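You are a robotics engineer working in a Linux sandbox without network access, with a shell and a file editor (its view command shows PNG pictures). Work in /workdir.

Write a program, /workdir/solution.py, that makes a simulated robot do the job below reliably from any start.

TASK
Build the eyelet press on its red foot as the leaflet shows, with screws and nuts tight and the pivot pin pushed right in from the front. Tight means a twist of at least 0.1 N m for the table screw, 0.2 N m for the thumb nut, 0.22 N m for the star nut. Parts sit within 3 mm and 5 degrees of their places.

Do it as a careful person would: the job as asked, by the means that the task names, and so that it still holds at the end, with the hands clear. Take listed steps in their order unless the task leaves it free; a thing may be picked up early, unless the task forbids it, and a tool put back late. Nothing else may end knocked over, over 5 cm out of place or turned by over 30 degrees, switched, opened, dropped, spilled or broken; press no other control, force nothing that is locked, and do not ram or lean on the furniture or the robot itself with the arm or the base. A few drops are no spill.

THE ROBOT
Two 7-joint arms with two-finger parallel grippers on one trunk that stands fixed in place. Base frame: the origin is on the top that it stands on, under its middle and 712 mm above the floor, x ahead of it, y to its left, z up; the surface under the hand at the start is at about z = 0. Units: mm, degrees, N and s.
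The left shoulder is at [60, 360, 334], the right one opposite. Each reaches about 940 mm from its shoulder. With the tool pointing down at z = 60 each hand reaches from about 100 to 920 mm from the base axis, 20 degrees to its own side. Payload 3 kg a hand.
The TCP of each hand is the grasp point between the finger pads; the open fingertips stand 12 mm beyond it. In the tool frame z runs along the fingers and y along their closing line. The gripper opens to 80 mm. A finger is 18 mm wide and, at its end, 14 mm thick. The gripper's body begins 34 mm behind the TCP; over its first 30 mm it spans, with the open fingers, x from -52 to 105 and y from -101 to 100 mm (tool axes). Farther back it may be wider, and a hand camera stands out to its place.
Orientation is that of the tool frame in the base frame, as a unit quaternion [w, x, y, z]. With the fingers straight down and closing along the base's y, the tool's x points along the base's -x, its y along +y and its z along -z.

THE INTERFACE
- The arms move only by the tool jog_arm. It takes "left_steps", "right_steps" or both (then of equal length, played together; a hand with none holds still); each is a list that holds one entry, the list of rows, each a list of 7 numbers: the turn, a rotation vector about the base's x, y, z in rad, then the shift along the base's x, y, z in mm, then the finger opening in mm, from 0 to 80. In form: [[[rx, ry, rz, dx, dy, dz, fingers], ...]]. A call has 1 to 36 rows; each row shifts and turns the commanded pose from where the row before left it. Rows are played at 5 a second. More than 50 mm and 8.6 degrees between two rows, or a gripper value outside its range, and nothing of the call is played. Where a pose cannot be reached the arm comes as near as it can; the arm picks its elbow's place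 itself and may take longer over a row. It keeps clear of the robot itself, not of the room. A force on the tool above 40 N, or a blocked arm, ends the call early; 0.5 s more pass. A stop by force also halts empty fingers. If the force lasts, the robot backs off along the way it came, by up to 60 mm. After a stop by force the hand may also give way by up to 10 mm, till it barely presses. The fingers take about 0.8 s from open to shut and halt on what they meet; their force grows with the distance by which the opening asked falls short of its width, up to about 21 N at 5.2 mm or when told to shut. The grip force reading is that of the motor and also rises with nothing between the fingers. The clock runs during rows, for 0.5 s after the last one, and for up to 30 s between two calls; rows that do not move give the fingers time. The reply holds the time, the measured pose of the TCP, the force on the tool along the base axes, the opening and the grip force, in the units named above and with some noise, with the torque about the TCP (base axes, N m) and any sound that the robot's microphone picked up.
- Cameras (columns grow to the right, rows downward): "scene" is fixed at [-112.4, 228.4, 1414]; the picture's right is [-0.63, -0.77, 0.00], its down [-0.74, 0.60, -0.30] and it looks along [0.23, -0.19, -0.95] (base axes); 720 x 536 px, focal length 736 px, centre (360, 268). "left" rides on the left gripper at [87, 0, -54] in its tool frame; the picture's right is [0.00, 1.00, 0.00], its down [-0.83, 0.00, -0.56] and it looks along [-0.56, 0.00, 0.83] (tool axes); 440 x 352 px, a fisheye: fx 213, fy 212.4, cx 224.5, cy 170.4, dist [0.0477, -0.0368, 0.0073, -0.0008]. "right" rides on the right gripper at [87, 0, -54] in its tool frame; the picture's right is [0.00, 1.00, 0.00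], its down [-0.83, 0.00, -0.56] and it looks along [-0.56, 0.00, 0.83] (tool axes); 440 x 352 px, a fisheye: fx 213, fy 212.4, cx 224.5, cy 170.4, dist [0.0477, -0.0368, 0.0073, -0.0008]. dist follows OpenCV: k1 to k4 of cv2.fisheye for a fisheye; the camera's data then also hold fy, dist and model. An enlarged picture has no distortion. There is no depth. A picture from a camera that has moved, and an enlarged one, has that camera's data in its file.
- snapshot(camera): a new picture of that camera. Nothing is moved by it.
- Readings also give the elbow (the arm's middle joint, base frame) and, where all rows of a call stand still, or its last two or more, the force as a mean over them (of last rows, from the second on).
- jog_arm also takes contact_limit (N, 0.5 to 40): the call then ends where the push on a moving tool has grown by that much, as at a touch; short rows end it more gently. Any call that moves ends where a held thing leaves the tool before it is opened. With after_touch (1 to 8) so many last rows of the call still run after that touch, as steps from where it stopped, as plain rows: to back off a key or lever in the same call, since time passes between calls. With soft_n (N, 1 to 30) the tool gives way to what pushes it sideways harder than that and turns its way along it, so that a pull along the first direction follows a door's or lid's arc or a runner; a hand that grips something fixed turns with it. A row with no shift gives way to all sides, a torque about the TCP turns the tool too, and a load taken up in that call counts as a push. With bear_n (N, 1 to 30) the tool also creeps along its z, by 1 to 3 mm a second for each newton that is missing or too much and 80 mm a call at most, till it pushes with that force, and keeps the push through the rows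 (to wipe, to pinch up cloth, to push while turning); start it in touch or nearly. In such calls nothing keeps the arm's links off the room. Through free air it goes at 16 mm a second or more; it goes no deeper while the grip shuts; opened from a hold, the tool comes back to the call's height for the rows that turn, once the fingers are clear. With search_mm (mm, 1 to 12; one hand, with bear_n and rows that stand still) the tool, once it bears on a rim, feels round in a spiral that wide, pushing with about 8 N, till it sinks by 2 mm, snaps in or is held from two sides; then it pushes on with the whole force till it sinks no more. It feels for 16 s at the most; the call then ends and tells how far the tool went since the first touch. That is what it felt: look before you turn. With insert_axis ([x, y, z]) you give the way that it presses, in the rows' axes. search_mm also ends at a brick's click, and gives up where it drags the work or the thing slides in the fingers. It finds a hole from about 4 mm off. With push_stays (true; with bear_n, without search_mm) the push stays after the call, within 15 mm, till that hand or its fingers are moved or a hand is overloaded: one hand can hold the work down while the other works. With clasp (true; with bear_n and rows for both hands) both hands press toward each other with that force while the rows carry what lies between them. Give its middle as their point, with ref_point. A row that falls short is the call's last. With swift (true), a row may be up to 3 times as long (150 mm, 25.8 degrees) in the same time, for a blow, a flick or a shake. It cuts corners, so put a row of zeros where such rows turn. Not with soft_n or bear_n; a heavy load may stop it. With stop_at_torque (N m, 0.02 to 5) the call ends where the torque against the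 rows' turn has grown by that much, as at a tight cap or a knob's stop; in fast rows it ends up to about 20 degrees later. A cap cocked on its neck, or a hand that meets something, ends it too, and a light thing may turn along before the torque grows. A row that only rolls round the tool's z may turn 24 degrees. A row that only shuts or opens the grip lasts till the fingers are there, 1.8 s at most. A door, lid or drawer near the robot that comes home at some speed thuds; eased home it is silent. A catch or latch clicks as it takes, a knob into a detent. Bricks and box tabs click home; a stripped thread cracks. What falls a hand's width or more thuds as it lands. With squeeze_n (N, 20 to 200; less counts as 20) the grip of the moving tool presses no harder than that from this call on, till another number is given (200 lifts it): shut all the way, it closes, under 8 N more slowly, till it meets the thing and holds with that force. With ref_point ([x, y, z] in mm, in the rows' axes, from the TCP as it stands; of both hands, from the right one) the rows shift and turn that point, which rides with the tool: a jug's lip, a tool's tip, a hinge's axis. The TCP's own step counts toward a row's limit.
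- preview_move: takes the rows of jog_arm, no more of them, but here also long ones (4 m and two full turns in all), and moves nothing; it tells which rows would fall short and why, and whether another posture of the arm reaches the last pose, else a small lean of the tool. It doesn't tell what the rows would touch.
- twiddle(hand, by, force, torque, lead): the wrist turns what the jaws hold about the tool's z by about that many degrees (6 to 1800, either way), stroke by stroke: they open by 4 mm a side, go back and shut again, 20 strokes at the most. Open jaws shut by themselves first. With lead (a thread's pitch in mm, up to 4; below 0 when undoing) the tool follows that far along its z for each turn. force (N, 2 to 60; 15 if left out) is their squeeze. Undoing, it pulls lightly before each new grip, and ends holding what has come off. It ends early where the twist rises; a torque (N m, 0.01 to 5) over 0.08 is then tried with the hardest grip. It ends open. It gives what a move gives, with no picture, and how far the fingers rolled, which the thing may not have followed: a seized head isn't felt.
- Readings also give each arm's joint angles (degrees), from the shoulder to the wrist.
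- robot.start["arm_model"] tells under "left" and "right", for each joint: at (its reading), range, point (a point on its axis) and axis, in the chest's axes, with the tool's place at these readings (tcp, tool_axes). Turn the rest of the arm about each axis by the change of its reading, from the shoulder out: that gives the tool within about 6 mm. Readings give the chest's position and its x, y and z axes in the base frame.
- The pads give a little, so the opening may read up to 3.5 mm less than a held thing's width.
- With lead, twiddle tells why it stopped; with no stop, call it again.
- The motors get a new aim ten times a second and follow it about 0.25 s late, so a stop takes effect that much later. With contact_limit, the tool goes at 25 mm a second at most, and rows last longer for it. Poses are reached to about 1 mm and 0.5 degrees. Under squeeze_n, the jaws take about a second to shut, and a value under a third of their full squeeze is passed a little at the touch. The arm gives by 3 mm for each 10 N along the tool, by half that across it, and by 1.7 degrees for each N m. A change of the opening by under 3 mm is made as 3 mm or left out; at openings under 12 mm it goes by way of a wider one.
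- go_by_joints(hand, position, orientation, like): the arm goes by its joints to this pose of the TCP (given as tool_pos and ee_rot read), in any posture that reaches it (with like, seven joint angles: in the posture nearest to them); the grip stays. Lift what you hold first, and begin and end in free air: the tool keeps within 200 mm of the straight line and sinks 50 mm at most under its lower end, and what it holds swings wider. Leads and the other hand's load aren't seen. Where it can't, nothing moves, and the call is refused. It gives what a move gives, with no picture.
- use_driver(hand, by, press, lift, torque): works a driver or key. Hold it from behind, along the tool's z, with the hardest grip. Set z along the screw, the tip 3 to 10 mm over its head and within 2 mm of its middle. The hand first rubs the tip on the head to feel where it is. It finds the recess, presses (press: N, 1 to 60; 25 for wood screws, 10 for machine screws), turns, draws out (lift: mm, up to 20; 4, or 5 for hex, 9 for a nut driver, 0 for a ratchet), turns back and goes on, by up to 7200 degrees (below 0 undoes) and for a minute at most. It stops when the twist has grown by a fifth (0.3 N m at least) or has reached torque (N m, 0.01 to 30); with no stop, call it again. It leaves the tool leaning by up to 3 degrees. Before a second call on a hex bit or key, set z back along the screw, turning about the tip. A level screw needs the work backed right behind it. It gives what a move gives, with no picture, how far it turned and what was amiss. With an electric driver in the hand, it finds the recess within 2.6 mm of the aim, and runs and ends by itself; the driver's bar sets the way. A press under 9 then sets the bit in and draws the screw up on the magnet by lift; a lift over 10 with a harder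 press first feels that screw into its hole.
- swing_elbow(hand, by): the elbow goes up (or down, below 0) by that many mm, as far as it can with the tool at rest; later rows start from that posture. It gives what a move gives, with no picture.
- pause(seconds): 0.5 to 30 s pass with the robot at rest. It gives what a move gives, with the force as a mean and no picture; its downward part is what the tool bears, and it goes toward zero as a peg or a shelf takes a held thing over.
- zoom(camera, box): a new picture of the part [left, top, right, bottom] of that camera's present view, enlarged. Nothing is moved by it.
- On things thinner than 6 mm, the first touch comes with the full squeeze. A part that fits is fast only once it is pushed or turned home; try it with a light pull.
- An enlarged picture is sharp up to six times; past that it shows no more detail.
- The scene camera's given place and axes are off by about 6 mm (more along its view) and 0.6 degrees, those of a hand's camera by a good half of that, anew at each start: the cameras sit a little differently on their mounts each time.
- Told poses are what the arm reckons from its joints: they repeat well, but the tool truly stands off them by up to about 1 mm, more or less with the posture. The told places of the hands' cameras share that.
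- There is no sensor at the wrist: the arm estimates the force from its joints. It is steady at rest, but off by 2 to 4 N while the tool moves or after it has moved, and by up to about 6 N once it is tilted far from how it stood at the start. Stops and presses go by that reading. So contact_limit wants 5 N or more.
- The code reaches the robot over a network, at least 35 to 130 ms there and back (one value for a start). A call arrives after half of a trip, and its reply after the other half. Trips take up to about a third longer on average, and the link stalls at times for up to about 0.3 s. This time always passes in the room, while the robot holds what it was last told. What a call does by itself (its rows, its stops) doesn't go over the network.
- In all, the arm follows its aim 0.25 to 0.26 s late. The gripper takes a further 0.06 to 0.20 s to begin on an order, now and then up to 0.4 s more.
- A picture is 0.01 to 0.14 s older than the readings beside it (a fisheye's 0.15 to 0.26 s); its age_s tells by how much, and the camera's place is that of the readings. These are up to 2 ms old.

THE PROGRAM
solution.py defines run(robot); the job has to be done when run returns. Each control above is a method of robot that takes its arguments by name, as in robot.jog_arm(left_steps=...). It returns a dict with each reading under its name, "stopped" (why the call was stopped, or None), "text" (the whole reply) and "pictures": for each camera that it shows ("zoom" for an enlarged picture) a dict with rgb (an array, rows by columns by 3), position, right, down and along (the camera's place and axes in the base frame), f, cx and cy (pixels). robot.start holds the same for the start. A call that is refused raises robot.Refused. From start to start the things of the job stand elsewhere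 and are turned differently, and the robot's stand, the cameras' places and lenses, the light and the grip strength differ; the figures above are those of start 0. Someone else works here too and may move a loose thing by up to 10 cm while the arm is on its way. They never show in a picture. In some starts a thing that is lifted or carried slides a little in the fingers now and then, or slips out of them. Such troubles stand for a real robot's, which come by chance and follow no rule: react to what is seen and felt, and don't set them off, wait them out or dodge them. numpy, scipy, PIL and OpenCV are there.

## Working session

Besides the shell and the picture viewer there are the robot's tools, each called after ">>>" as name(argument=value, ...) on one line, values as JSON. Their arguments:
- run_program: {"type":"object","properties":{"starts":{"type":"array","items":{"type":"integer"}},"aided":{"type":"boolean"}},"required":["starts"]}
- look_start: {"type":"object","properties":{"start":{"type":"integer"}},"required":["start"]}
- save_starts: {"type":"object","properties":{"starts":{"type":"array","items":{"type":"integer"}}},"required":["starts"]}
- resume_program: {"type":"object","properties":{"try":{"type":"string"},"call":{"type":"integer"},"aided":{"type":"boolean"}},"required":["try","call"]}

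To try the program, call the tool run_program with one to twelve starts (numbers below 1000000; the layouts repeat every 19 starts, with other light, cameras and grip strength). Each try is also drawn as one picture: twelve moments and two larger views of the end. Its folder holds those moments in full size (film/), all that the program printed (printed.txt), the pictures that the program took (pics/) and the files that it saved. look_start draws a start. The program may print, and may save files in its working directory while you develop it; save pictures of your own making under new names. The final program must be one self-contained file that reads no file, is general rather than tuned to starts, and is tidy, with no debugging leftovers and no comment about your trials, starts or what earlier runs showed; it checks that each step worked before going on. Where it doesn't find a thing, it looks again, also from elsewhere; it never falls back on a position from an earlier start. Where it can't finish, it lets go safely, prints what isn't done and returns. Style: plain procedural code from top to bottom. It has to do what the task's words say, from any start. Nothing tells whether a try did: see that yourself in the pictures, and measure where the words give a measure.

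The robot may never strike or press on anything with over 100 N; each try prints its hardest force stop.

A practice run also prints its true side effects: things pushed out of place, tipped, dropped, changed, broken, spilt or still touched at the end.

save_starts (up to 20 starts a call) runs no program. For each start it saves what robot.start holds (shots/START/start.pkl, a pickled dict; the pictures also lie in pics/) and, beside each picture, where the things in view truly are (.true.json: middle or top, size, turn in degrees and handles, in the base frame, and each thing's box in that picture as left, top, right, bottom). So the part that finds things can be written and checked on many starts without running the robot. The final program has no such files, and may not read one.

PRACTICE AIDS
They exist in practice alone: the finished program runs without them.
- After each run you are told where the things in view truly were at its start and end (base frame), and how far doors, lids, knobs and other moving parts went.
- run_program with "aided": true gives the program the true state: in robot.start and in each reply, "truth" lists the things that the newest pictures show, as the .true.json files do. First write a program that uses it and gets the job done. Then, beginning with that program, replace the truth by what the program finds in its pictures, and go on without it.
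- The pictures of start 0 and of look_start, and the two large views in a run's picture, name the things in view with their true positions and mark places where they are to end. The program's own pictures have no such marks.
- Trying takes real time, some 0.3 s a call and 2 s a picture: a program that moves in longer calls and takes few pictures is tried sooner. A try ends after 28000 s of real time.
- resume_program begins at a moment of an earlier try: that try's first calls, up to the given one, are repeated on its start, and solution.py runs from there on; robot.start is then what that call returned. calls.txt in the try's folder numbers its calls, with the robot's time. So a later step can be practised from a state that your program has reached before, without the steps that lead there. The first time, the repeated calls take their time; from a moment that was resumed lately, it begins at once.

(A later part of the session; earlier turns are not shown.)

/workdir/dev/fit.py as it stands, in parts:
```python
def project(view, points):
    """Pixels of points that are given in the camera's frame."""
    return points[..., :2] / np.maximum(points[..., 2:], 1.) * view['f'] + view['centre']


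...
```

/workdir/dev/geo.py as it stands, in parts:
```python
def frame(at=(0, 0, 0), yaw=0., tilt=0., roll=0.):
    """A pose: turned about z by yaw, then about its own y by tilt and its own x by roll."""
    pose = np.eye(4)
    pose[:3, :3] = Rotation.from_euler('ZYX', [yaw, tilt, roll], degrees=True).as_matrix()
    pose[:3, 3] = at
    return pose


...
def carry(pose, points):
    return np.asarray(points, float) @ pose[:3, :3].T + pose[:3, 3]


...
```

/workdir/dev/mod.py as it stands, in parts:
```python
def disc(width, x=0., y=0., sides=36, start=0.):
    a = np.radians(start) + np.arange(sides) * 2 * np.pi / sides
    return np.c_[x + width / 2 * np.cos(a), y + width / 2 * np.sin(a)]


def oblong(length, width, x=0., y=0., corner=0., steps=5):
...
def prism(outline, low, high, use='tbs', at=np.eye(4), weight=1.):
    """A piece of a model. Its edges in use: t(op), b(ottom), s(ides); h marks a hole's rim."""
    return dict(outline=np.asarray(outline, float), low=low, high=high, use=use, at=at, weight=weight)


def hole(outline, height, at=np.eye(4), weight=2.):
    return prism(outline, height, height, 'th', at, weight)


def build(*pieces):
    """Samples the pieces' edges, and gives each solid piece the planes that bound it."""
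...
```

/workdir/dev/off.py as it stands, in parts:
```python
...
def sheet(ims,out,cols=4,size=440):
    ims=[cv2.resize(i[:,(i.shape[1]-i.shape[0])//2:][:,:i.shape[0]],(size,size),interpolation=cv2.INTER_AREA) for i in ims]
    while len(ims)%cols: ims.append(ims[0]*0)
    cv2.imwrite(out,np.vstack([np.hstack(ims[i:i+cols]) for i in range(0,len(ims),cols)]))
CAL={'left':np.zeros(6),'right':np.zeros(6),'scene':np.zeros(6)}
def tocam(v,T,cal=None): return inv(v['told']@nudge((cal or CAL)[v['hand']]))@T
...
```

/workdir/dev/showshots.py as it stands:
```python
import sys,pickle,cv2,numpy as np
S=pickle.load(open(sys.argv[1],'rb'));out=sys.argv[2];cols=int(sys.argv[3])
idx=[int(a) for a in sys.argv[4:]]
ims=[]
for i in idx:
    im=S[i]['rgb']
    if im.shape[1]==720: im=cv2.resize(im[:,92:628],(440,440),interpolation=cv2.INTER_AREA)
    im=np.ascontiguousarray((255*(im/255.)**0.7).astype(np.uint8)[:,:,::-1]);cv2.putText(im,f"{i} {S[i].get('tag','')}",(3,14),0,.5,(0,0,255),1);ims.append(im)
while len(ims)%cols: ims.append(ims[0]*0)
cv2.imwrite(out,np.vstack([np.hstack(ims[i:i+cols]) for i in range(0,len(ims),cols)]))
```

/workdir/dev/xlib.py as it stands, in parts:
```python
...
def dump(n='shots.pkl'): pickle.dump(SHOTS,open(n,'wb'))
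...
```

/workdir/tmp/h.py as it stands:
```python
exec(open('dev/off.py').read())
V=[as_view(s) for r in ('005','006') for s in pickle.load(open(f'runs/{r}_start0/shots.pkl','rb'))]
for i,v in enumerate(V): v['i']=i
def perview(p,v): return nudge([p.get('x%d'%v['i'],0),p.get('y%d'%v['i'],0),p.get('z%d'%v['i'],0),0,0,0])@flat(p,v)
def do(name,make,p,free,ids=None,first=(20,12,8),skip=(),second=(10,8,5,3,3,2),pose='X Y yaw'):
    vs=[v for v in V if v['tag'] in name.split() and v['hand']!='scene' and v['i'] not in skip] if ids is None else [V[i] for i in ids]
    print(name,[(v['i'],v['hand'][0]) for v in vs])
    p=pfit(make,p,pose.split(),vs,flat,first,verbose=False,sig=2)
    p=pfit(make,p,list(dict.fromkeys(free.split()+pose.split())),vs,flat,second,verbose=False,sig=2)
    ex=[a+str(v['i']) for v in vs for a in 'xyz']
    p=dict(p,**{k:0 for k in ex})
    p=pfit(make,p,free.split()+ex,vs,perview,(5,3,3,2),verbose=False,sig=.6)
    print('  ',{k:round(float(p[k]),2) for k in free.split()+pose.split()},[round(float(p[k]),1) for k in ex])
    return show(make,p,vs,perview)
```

View /workdir/start0/pics/000_scene.png

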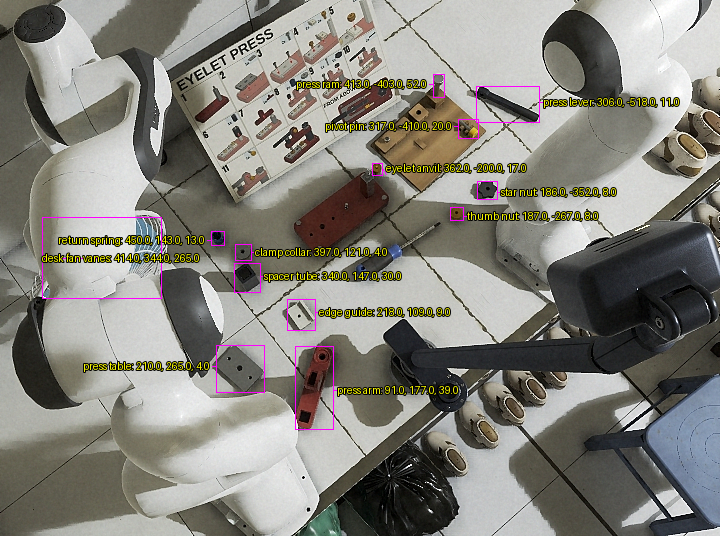

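```bash
cd /workdir && python - <<'E'
import pickle
S=[s for r in ('005','006') for s in pickle.load(open(f'runs/{r}_start0/shots.pkl','rb'))]
print([(i,s['hand'][0],s['tag']) for i,s in enumerate(S)])
pickle.dump(S,open('tmp/all.pkl','wb'))
E
cat shots/0/pics/*scene*.true.json | head -c 5000; ls runs/003_start0/pics | head -30
```

```text
[(0, 's', 'table'), (1, 's', 'anvil'), (2, 's', 'guide'), (3, 's', 'tube'), (4, 's', 'arm'), (5, 's', 'collar'), (6, 's', 'spring'), (7, 's', 'ram'), (8, 's', 'lever'), (9, 's', 'pin'), (10, 's', 'screw'), (11, 's', 'screw2'), (12, 's', 'thumb'), (13, 's', 'star'), (14, 's', 'foot'), (15, 's', 'post'), (16, 's', 'tray'), (17, 's', 'driver'), (18, 's', 'leaflet'), (19, 'r', 'leaflet'), (20, 'r', 'foot'), (21, 'r', 'tray'), (22, 'r', 'foot'), (23, 'r', 'post'), (24, 'r', 'anvil'), (25, 'r', 'tube'), (26, 'r', 'collar'), (27, 'r', 'spring'), (28, 'r', 'foot'), (29, 'r', 'post'), (30, 'r', 'anvil'), (31, 'r', 'foot'), (32, 'r', 'post'), (33, 'r', 'foot'), (34, 'r', 'post'), (35, 'r', 'anvil'), (36, 'r', 'driver'), (37, 'r', 'screw'), (38, 'r', 'thumb'), (39, 'r', 'star'), (40, 'r', 'pin'), (41, 'r', 'screw'), (42, 'r', 'screw2'), (43, 'r', 'ram'), (44, 'r', 'anvil'), (45, 'r', 'tray'), (46, 'r', 'pin'), (47, 'r', 'screw'), (48, 'r', 'screw2'), (49, 'r', 'ram'), (50, 'r', 'anvil'), (51, 'r', 'tray'), (52, 'r', 'pin'), (53, 'r', 'screw'), (54, 'r', 'screw2'), (55, 'r', 'tray'), (56, 'r', 'lever'), (57, 'r', 'lever'), (58, 'r', 'pin'), (59, 'r', 'lever'), (60, 'r', 'pin'), (61, 'r', 'pin'), (62, 'r', 'screw'), (63, 'r', 'screw2'), (64, 'r', 'tray'), (65, 'r', 'star'), (66, 'r', 'thumb'), (67, 'r', 'thumb'), (68, 'r', 'pin'), (69, 'r', 'anvil'), (70, 'r', 'screw'), (71, 'r', 'screw2'), (72, 'l', 'tube'), (73, 'l', 'collar'), (74, 'l', 'spring'),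 (75, 'l', 'foot'), (76, 'l', 'tube'), (77, 'l', 'collar'), (78, 'l', 'spring'), (79, 'l', 'guide'), (80, 'l', 'table'), (81, 'l', 'guide'), (82, 'l', 'table'), (83, 'l', 'arm'), (84, 'l', 'guide'), (85, 'l', 'table'), (86, 'l', 'arm'), (87, 'l', 'guide'), (88, 'l', 'table'), (89, 'l', 'arm'), (90, 'l', 'foot'), (91, 'l', 'guide'), (92, 'r', 'lbase'), (93, 'r', 'mast'), (94, 'r', 'mast'), (95, 'r', 'mast'), (96, 'r', 'mast'), (97, 'r', 'lbase'), (98, 'r', 'lbase'), (99, 'r', 'fan'), (100, 'r', 'pin'), (101, 'r', 'screw'), (102, 'r', 'ram'), (103, 'r', 'tray'), (104, 'r', 'anvil'), (105, 'r', 'pin'), (106, 'r', 'screw'), (107, 'r', 'ram'), (108, 'r', 'tray'), (109, 'r', 'lever'), (110, 'r', 'pin'), (111, 'r', 'lever'), (112, 'r', 'leverhead'), (113, 'r', 'screw'), (114, 'r', 'anvil'), (115, 'r', 'star'), (116, 'r', 'thumb'), (117, 'r', 'pin'), (118, 'r', 'star'), (119, 'r', 'thumb'), (120, 'r', 'lever'), (121, 'r', 'arm'), (122, 'r', 'fork'), (123, 'r', 'table'), (124, 'r', 'arm'), (125, 'r', 'fork'), (126, 'r', 'arm'), (127, 'r', 'fork'), (128, 'r', 'bush')]
{"time_s": 0.0, "things": [{"name": "press table", "centre": [210.0, 265.0, 4.0], "size": [80.0, 54.0, 8.0], "yaw": 10.0, "tilt": 0, "foot_top_z": [0.0, 8.0], "box": [216, 345, 264, 392]}, {"name": "eyelet anvil", "centre": [362.0, -200.0, 17.0], "size": [20.0, 20.0, 34.0], "yaw": 131.0, "tilt": 0, "foot_top_z": [0.0, 34.0], "box": [372, 163, 382, 175]}, {"name": "edge guide", "centre": [218.0, 109.0, 9.0], "size": [36.0, 48.0, 18.0], "yaw": 87.0, "tilt": 0, "foot_top_z": [0.0, 18.0], "box": [287, 299, 315, 330]}, {"name": "spacer tube", "centre": [340.0, 147.0, 30.0], "size": [32.0, 32.0, 60.0], "yaw": 178.0, "tilt": 0, "foot_top_z": [0.0, 60.0], "box": [234, 263, 260, 292]}, {"name": "press arm", "centre": [91.0, 177.0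, 39.0], "size": [156.0, 34.0, 78.0], "yaw": 126.0, "tilt": 0, "foot_top_z": [0.0, 78.0], "box": [295, 346, 333, 429]}, {"name": "clamp collar", "centre": [397.0, 121.0, 4.0], "size": [32.0, 32.0, 8.0], "yaw": -113.0, "tilt": 0, "foot_top_z": [0.0, 8.0], "box": [235, 244, 251, 260]}, {"name": "return spring", "centre": [450.0, 143.0, 13.0], "size": [23.0, 23.0, 26.0], "yaw": 111.0, "tilt": 0, "foot_top_z": [0.0, 26.0], "box": [211, 231, 224, 245]}, {"name": "press ram", "centre": [413.0, -403.0, 52.0], "size": [22.0, 22.0, 88.0], "yaw": -84.0, "tilt": 0, "foot_top_z": [8.0, 96.0], "box": [433, 74, 444, 97]}, {"name": "press lever", "centre": [306.0, -518.0, 11.0], "size": [142.0, 18.0, 24.0], "yaw": 23.0, "tilt": 1, "foot_top_z": [-3.0, 25.0], "box": [476, 86, 539, 122]}, {"name": "pivot pin", "centre": [317.0, -410.0, 20.0], "size": [19.0, 19.0, 48.0], "yaw": -84.0, "tilt": 90, "foot_top_z": [9.0, 31.0], "box": [458, 119, 478, 138]}, {"name": "table screw", "centre": [399.0, -258.0, 19.0], "size": [11.0, 11.0, 22.0], "yaw": -84.0, "tilt": 0, "foot_top_z": [8.0, 30.0]}, {"name": "table screw", "centre": [403.0, -301.0, 19.0], "size": [11.0, 11.0, 22.0], "yaw": -84.0, "tilt": 0, "foot_top_z": [8.0, 30.0]}, {"name": "thumb nut", "centre": [187.0, -267.0, 8.0], "size": [26.0, 26.0, 16.0], "yaw": -87.0, "tilt": 0, "foot_top_z": [0.0, 16.0], "box": [450, 207, 463, 220]}, {"name": "star nut", "centre": [186.0, -352.0, 8.0], "size": [37.0, 37.0, 16.0], "yaw": -65.0, "tilt": 0, "foot_top_z": [0.0, 16.0], "box": [477, 181, 497, 199]}, {"name": "desk fan plug", "centre": [685.0, 130.0, 160.0], "size": [36.0, 40.0, 43.0], "yaw": -90.0, "tilt": 90, "foot_top_z": [140.0, 180.0]}, {"name": "desk fan vanes", "centre": [414.0, 344.0, 265.0], "moves": "turns", "axis": [0.98, 0.17, 0.0],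 "pivot": [440.0, 348.0, 265.0], "now": 0.0, "shut_open": [0.0, 180.0], "box": [42, 217, 161, 298]}]}000_left.json
000_left.png
000_right.json
000_right.png
000_scene.json
000_scene.png
003_right.json
003_right.png
004_zoom.json
004_zoom.png
005_zoom.json
005_zoom.png
006_zoom.json
006_zoom.png
007_zoom.json
007_zoom.png
011_zoom.json
011_zoom.png
014_scene.json
014_scene.png
```

```bash
cd /workdir && python dev/showshots.py tmp/all.pkl tmp/a.png 4 19 21 45 51 55 64 103 108 36 17 16 18
```

```text
(no output)
```

View /workdir/tmp/a.png

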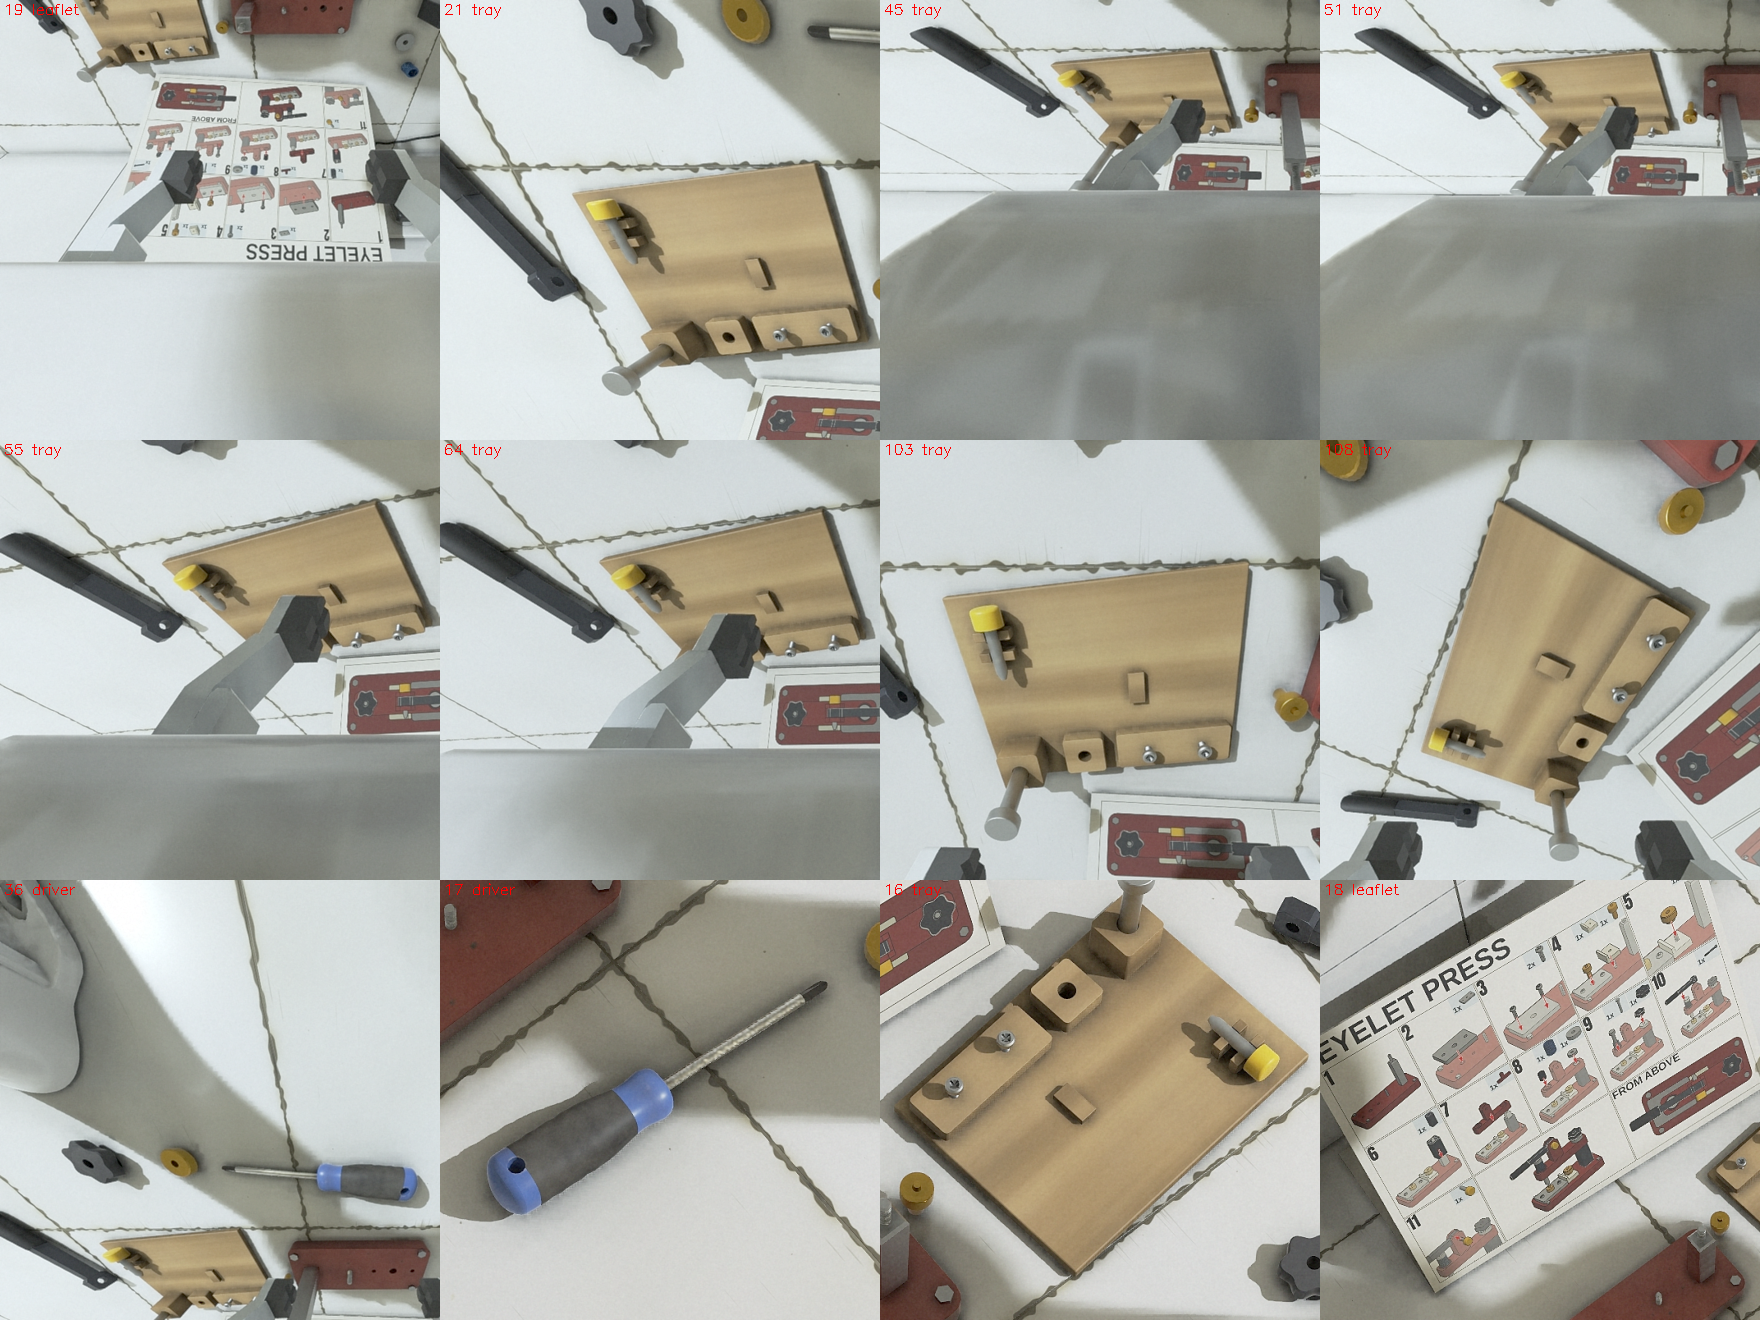

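```bash
cd /workdir && python dev/showshots.py tmp/all.pkl tmp/a.png 4 83 86 89 121 122 124 125 126 127 128 4 112
```

```text
(no output)
```

View /workdir/tmp/a.png

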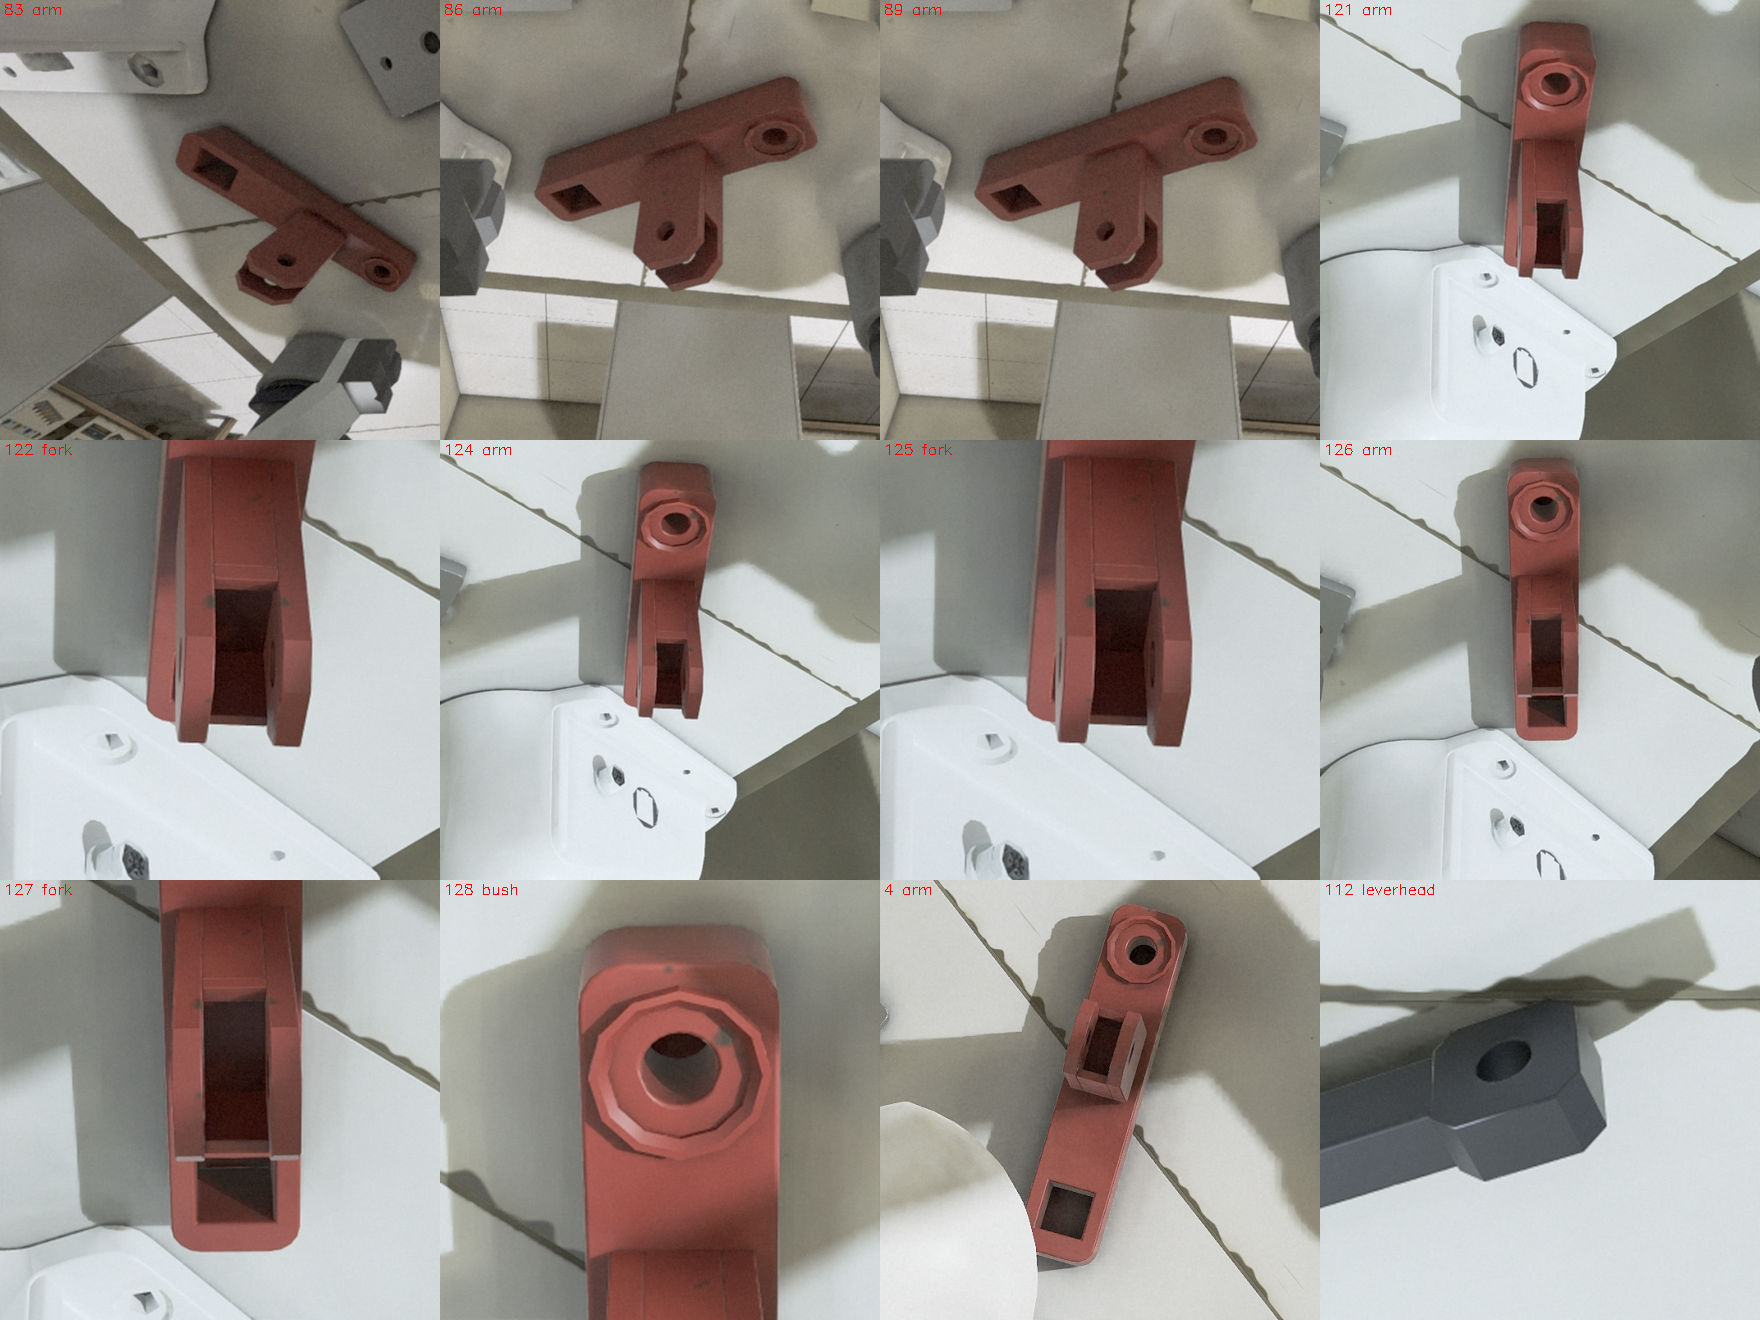

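```bash
cd /workdir && cat > tmp/t.py <<'E'
exec(open('tmp/h.py').read())
CAL.update(pickle.load(open('tmp/cal2.pkl','rb')))
ims=[]
SIDE=frame(roll=90)   # outline (x,z), extruded along -y
def arm(p):
    ch=[[p['f0'],p['H']],[p['f1'],p['H']],[p['f1'],78-p['c2']],[p['f1']-p['c'],78],[p['f0']+p['c'],78],[p['f0'],78-p['c2']]]
    return build(prism(oblong(156,34,p['cx'],0,p['r']),0,p['H']),hole(oblong(p['q'],p['q'],117),p['H']),hole(disc(p['d']),p['H']),
      prism(disc(p['R'],sides=12,start=p['st']),p['H'],p['rh'],'t'),
      prism(ch,p['w0'],p['w1'],at=SIDE),prism(ch,-p['w1'],-p['w0'],at=SIDE),
      hole(disc(p['pd'],p['px'],p['pz']),p['w1'],SIDE),hole(disc(p['pd'],p['px'],-p['pz']),p['w1'],frame(roll=-90)),
      prism(oblong(p['t0'],2*p['w0'],p['f0']+p['t0']/2),p['H'],p['h0'],'t'),prism(oblong(p['t1'],2*p['w0'],p['f1']-p['t1']/2),p['H'],p['h1'],'t'))
c=frame([91,177,0],126)@[-59,0,0,1]
ims+=do('arm fork bush',arm,dict(cx=59,r=8,H=22,q=21,d=13,R=31,st=0,rh=25,f0=35,f1=67,c=7,c2=7,w0=6.7,w1=12.7,pd=8.5,px=51,pz=64,t0=3,t1=3,h0=55,h1=70,X=c[0],Y=c[1],yaw=126),
  'cx r H q d R st rh f0 f1 c c2 w0 w1 pd px pz t0 t1 h0 h1',second=(12,10,8,5,3,3,2),ids=[83,86,121,122,126,127,128,4])
sheet(ims,'tmp/a.png')
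E
python tmp/t.py
```

```text
arm fork bush [(83, 'l'), (86, 'l'), (121, 'r'), (122, 'r'), (126, 'r'), (127, 'r'), (128, 'r'), (4, 's')]
   {'cx': 59.06, 'r': 7.72, 'H': 21.23, 'q': 20.07, 'd': 13.0, 'R': 30.88, 'st': 0.02, 'rh': 24.49, 'f0': 34.4, 'f1': 66.33, 'c': 7.11, 'c2': 7.01, 'w0': 6.72, 'w1': 12.67, 'pd': 8.81, 'px': 50.39, 'pz': 64.98, 't0': 2.81, 't1': 1.59, 'h0': 56.85, 'h1': 70.05, 'X': 124.23, 'Y': 129.1, 'yaw': 125.77} [0.1, -0.1, -0.1, -0.1, 0.2, 0.0, -0.2, 0.1, 0.1, -0.0, 0.1, 0.0, -0.0, -0.1, 0.2, 0.0, -0.0, 0.0, 0.1, -0.0, -0.0, 0.6, 0.7, 0.1]
```

View /workdir/tmp/a.png

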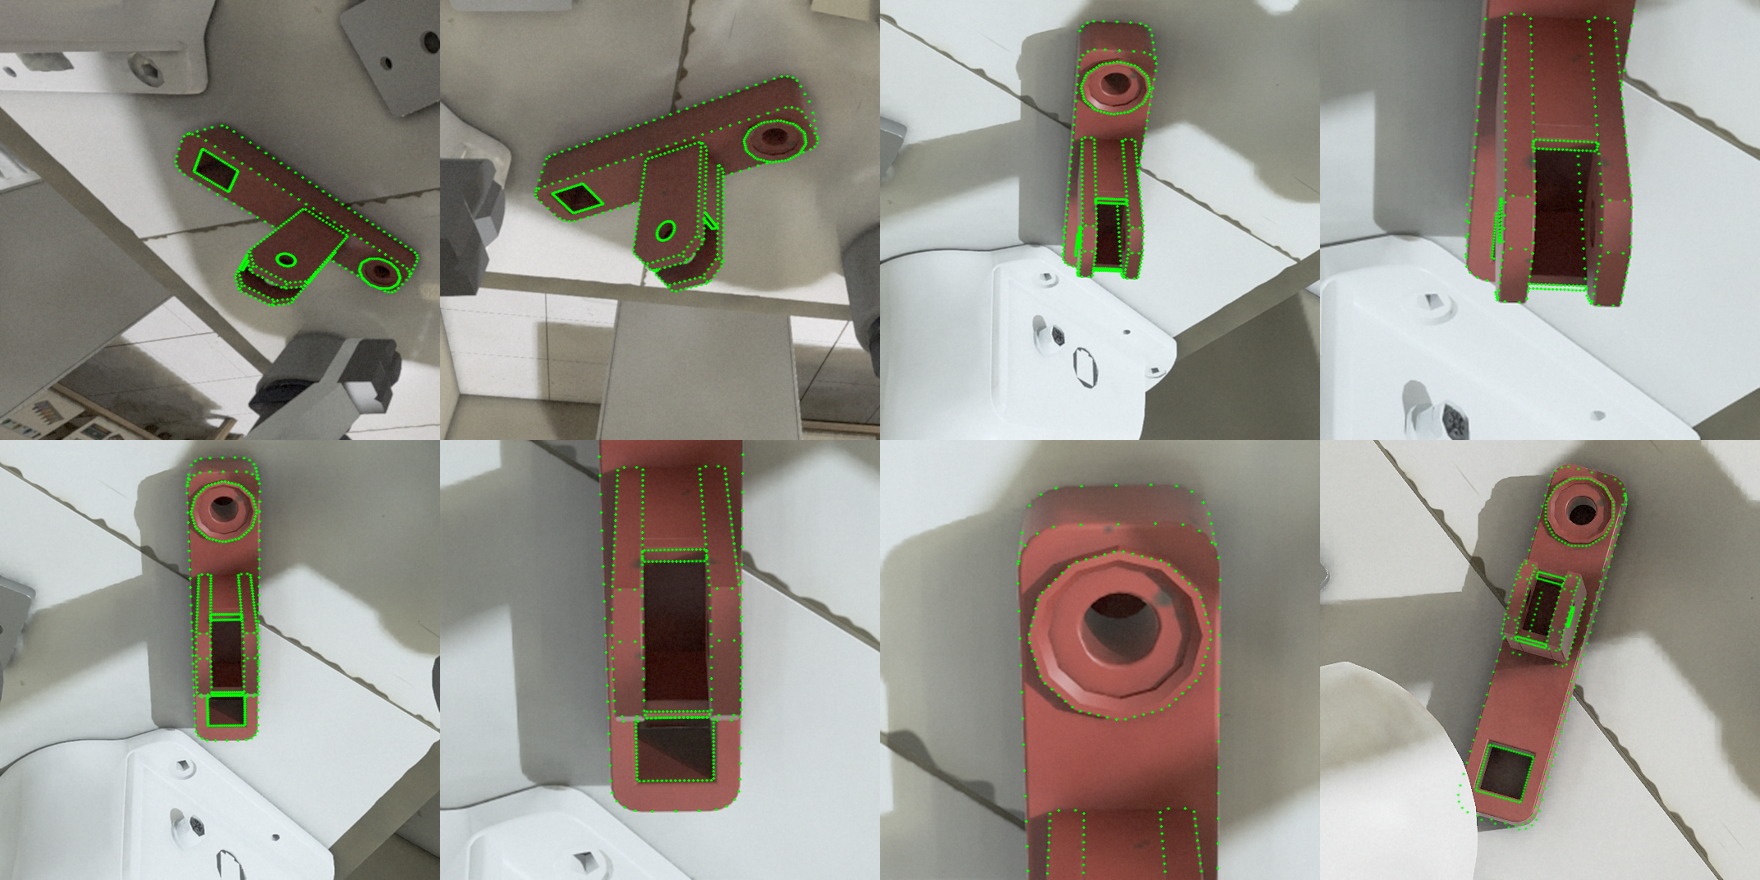

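```bash
cd /workdir && cat > tmp/t.py <<'E'
exec(open('tmp/h.py').read())
CAL.update(pickle.load(open('tmp/cal2.pkl','rb')))
def rect(v,T,z,L=220,W=180,s=.25):
    xs,ys=np.meshgrid(np.arange(-L/2,L/2,s),np.arange(W/2,-W/2,-s))
    P=np.stack([xs,ys,xs*0+z],-1)
    u=project(v,carry(tocam(v,T),P))-.5
    im=cv2.remap((255*(v['rgb']/255.)**.7).astype(np.uint8)[:,:,::-1],u.astype(np.float32),None,cv2.INTER_CUBIC)
    for x in range(-100,101,20):
        cv2.line(im,(int((x+L/2)/s),0),(int((x+L/2)/s),10),(0,0,255));cv2.putText(im,str(x),(int((x+L/2)/s),22),0,.4,(0,0,255))
        cv2.line(im,(0,int((W/2-x)/s)),(10,int((W/2-x)/s)),(0,0,255));cv2.putText(im,str(x),(12,int((W/2-x)/s)),0,.4,(0,0,255))
        for y in range(-100,101,20): cv2.circle(im,(int((x+L/2)/s),int((W/2-y)/s)),1,(255,0,0),-1)
    return im
T=frame([354,-336,0],-84)
D=frame([202,-129,0],-90)
cv2.imwrite('tmp/a.png',np.vstack([np.hstack([rect(V[16],T,8),rect(V[108],T,8)]),np.hstack([rect(V[17],D,13),rect(V[103],T,20)])]))
E
python tmp/t.py
```

```text
(no output)
```

View /workdir/tmp/a.png

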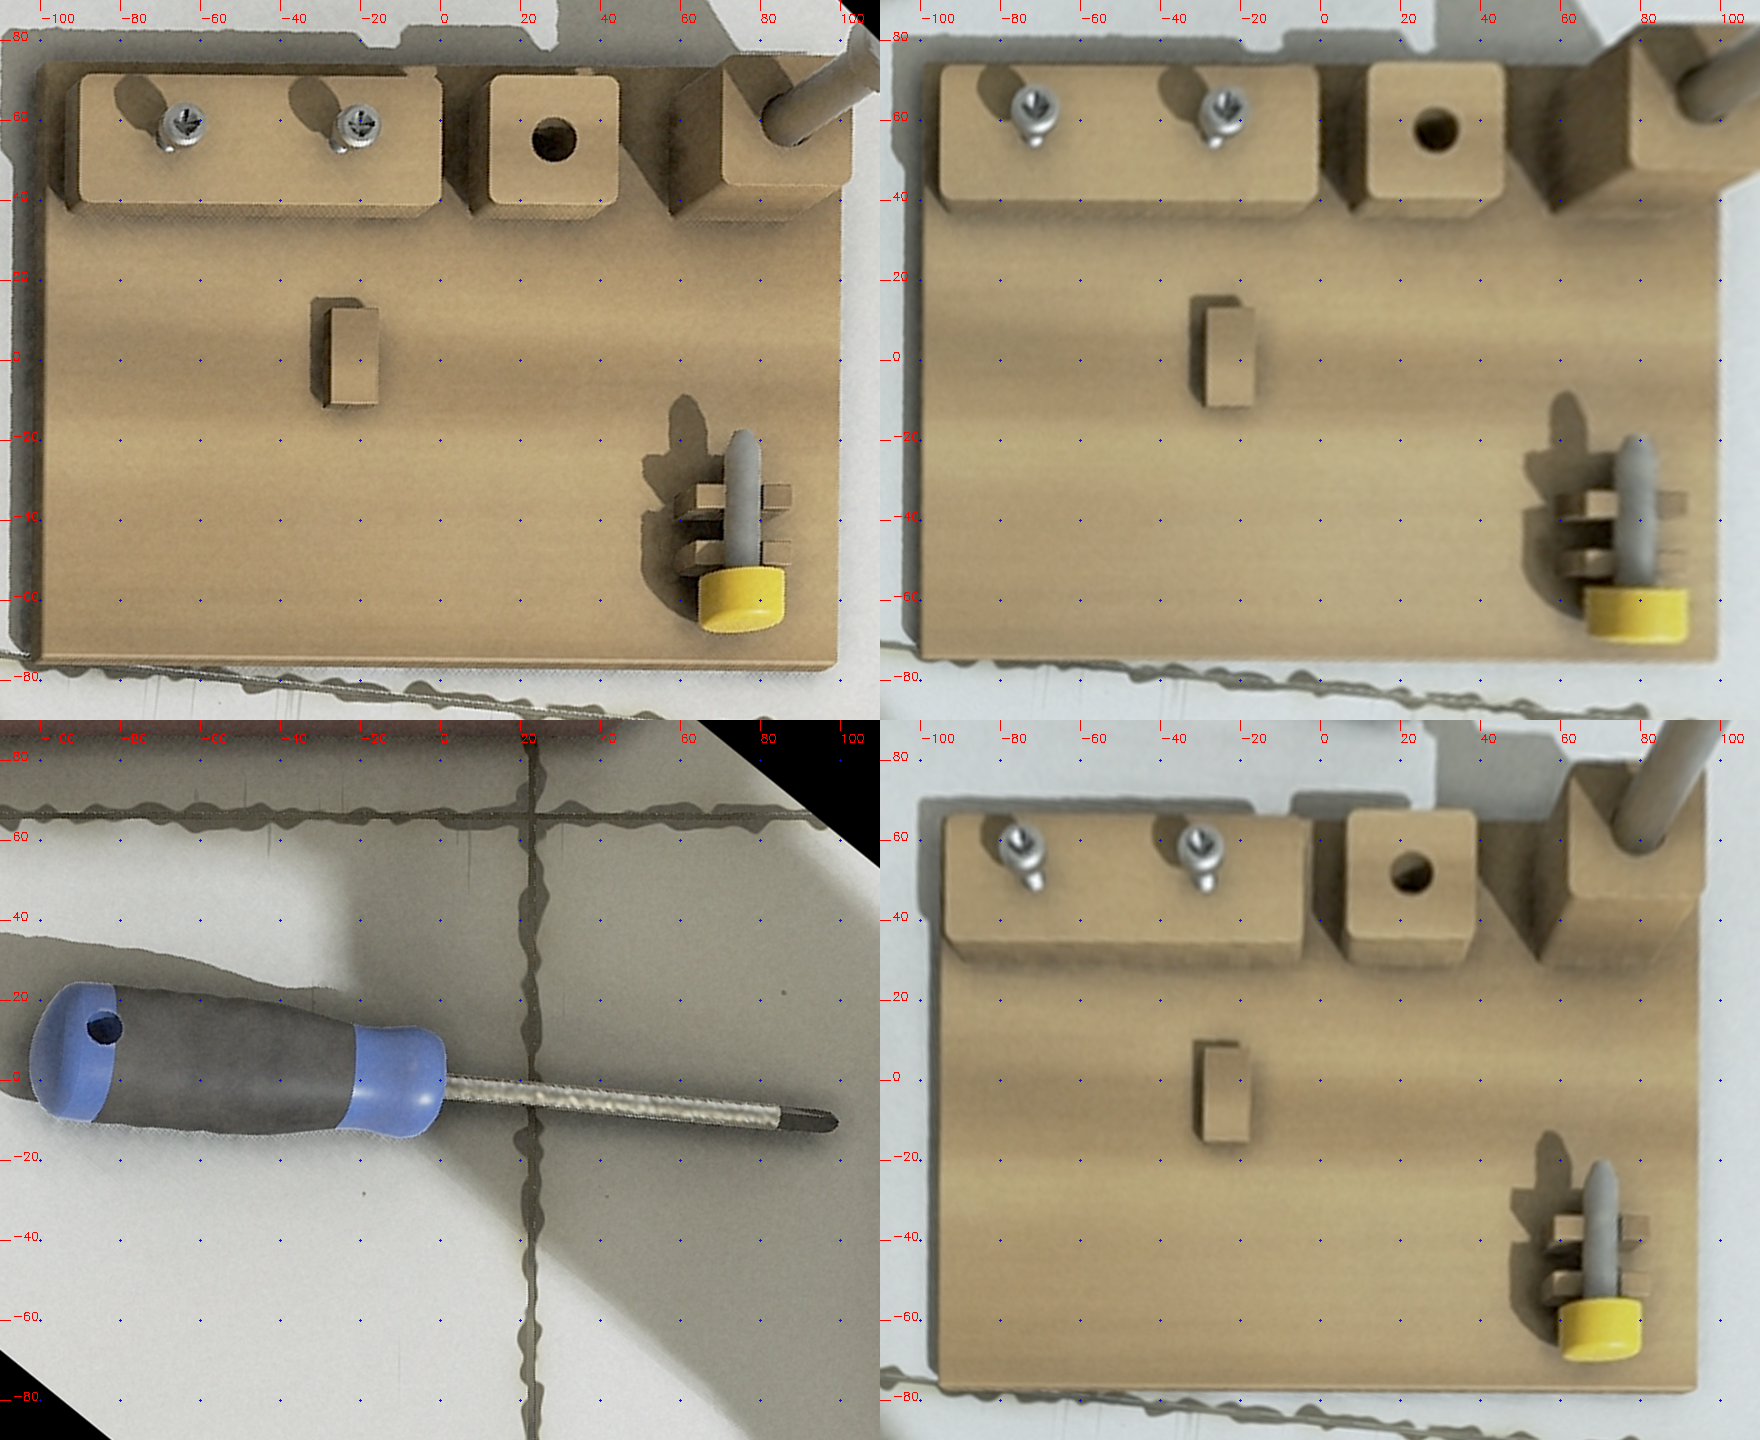

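```bash
cd /workdir && cat > tmp/t.py <<'E'
exec(open('tmp/h.py').read())
CAL.update(pickle.load(open('tmp/cal2.pkl','rb')))
def tray(p):
    return build(prism(oblong(p['L'],p['W']),0,8,'tb'),
      prism(oblong(p['l1'],p['w'],p['x1'],p['y'],4),8,p['h1'],'t'),
      prism(oblong(p['w'],p['w'],p['x2'],p['y'],4),8,p['h2'],'t'),hole(disc(p['d2'],p['x2'],p['y']),p['h2']),
      prism(oblong(p['w'],p['w'],p['x3'],p['y'],4),8,p['h3'],'t'),
      prism(oblong(p['rl'],p['rw'],p['rx'],p['ry']),8,p['rh'],'t'),
      *[prism(oblong(p['cl'],p['cw'],p['cx']+s*p['cs'],p[y]),8,p['ch'],'t') for s in (1,-1) for y in ('cy1','cy2')],
      prism(disc(11,p['s1'],p['y']),25.7,28.5,'tb'),prism(disc(11,p['s2'],p['y']),25.7,28.5,'tb'),
      prism(disc(22,p['x3'],p['y']),87.5,96,'tb'),prism(disc(11.8,p['x3'],p['y']),p['h3'],87.5,'s'),
      prism(disc(19,p['cx'],p['pz']),p['k'],p['k']+12,'tbs',at=frame(roll=90)),prism(disc(8,p['cx'],p['pz']),p['k']-30,p['k'],'s',at=frame(roll=90)),
      )
ims=do('tray',tray,dict(L=199,W=148,l1=88,w=32,x1=-51,y=52,h1=20,x2=23,h2=26,d2=11,x3=73,h3=44,rl=12,rw=24,rx=-23,ry=0,rh=13,cl=7,cw=6,cx=70,cs=8,cy1=-37,cy2=-51,ch=24,s1=-73,s2=-29.5,pz=20.5,k=56,X=354,Y=-336,yaw=-84),
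  'L W l1 w x1 y h1 x2 h2 d2 x3 h3 rl rw rx ry rh cl cw cx cs cy1 cy2 ch s1 s2 pz k',second=(8,6,5,3,3,2),first=(10,8,5),ids=[16,21,103,108,100,101,102,105,106,107,110,113])
sheet(ims,'tmp/a.png')
E
python tmp/t.py
```

```text
tray [(16, 's'), (21, 'r'), (103, 'r'), (108, 'r'), (100, 'r'), (101, 'r'), (102, 'r'), (105, 'r'), (106, 'r'), (107, 'r'), (110, 'r'), (113, 'r')]
   {'L': 199.02, 'W': 148.27, 'l1': 90.69, 'w': 32.12, 'x1': -49.87, 'y': 52.07, 'h1': 17.36, 'x2': 22.27, 'h2': 19.69, 'd2': 10.4, 'x3': 72.11, 'h3': 43.79, 'rl': 11.61, 'rw': 23.72, 'rx': -24.1, 'ry': -0.22, 'rh': 13.12, 'cl': 7.28, 'cw': 5.89, 'cx': 69.75, 'cs': 8.22, 'cy1': -36.49, 'cy2': -50.34, 'ch': 20.51, 's1': -73.19, 's2': -29.99, 'pz': 19.68, 'k': 56.04, 'X': 353.84, 'Y': -336.4, 'yaw': -84.33} [-0.1, -0.1, -0.1, 0.6, -0.1, 0.3, 0.1, -0.1, -0.1, 0.0, 0.2, 0.0, 0.0, -0.3, 0.1, 0.0, -0.1, 0.0, -0.0, -0.1, 0.1, 0.0, 0.1, 0.0, -0.0, 0.1, -0.0, -0.0, 0.1, -0.1, -0.0, -0.3, 0.1, 0.3, 0.5, 0.1]
```

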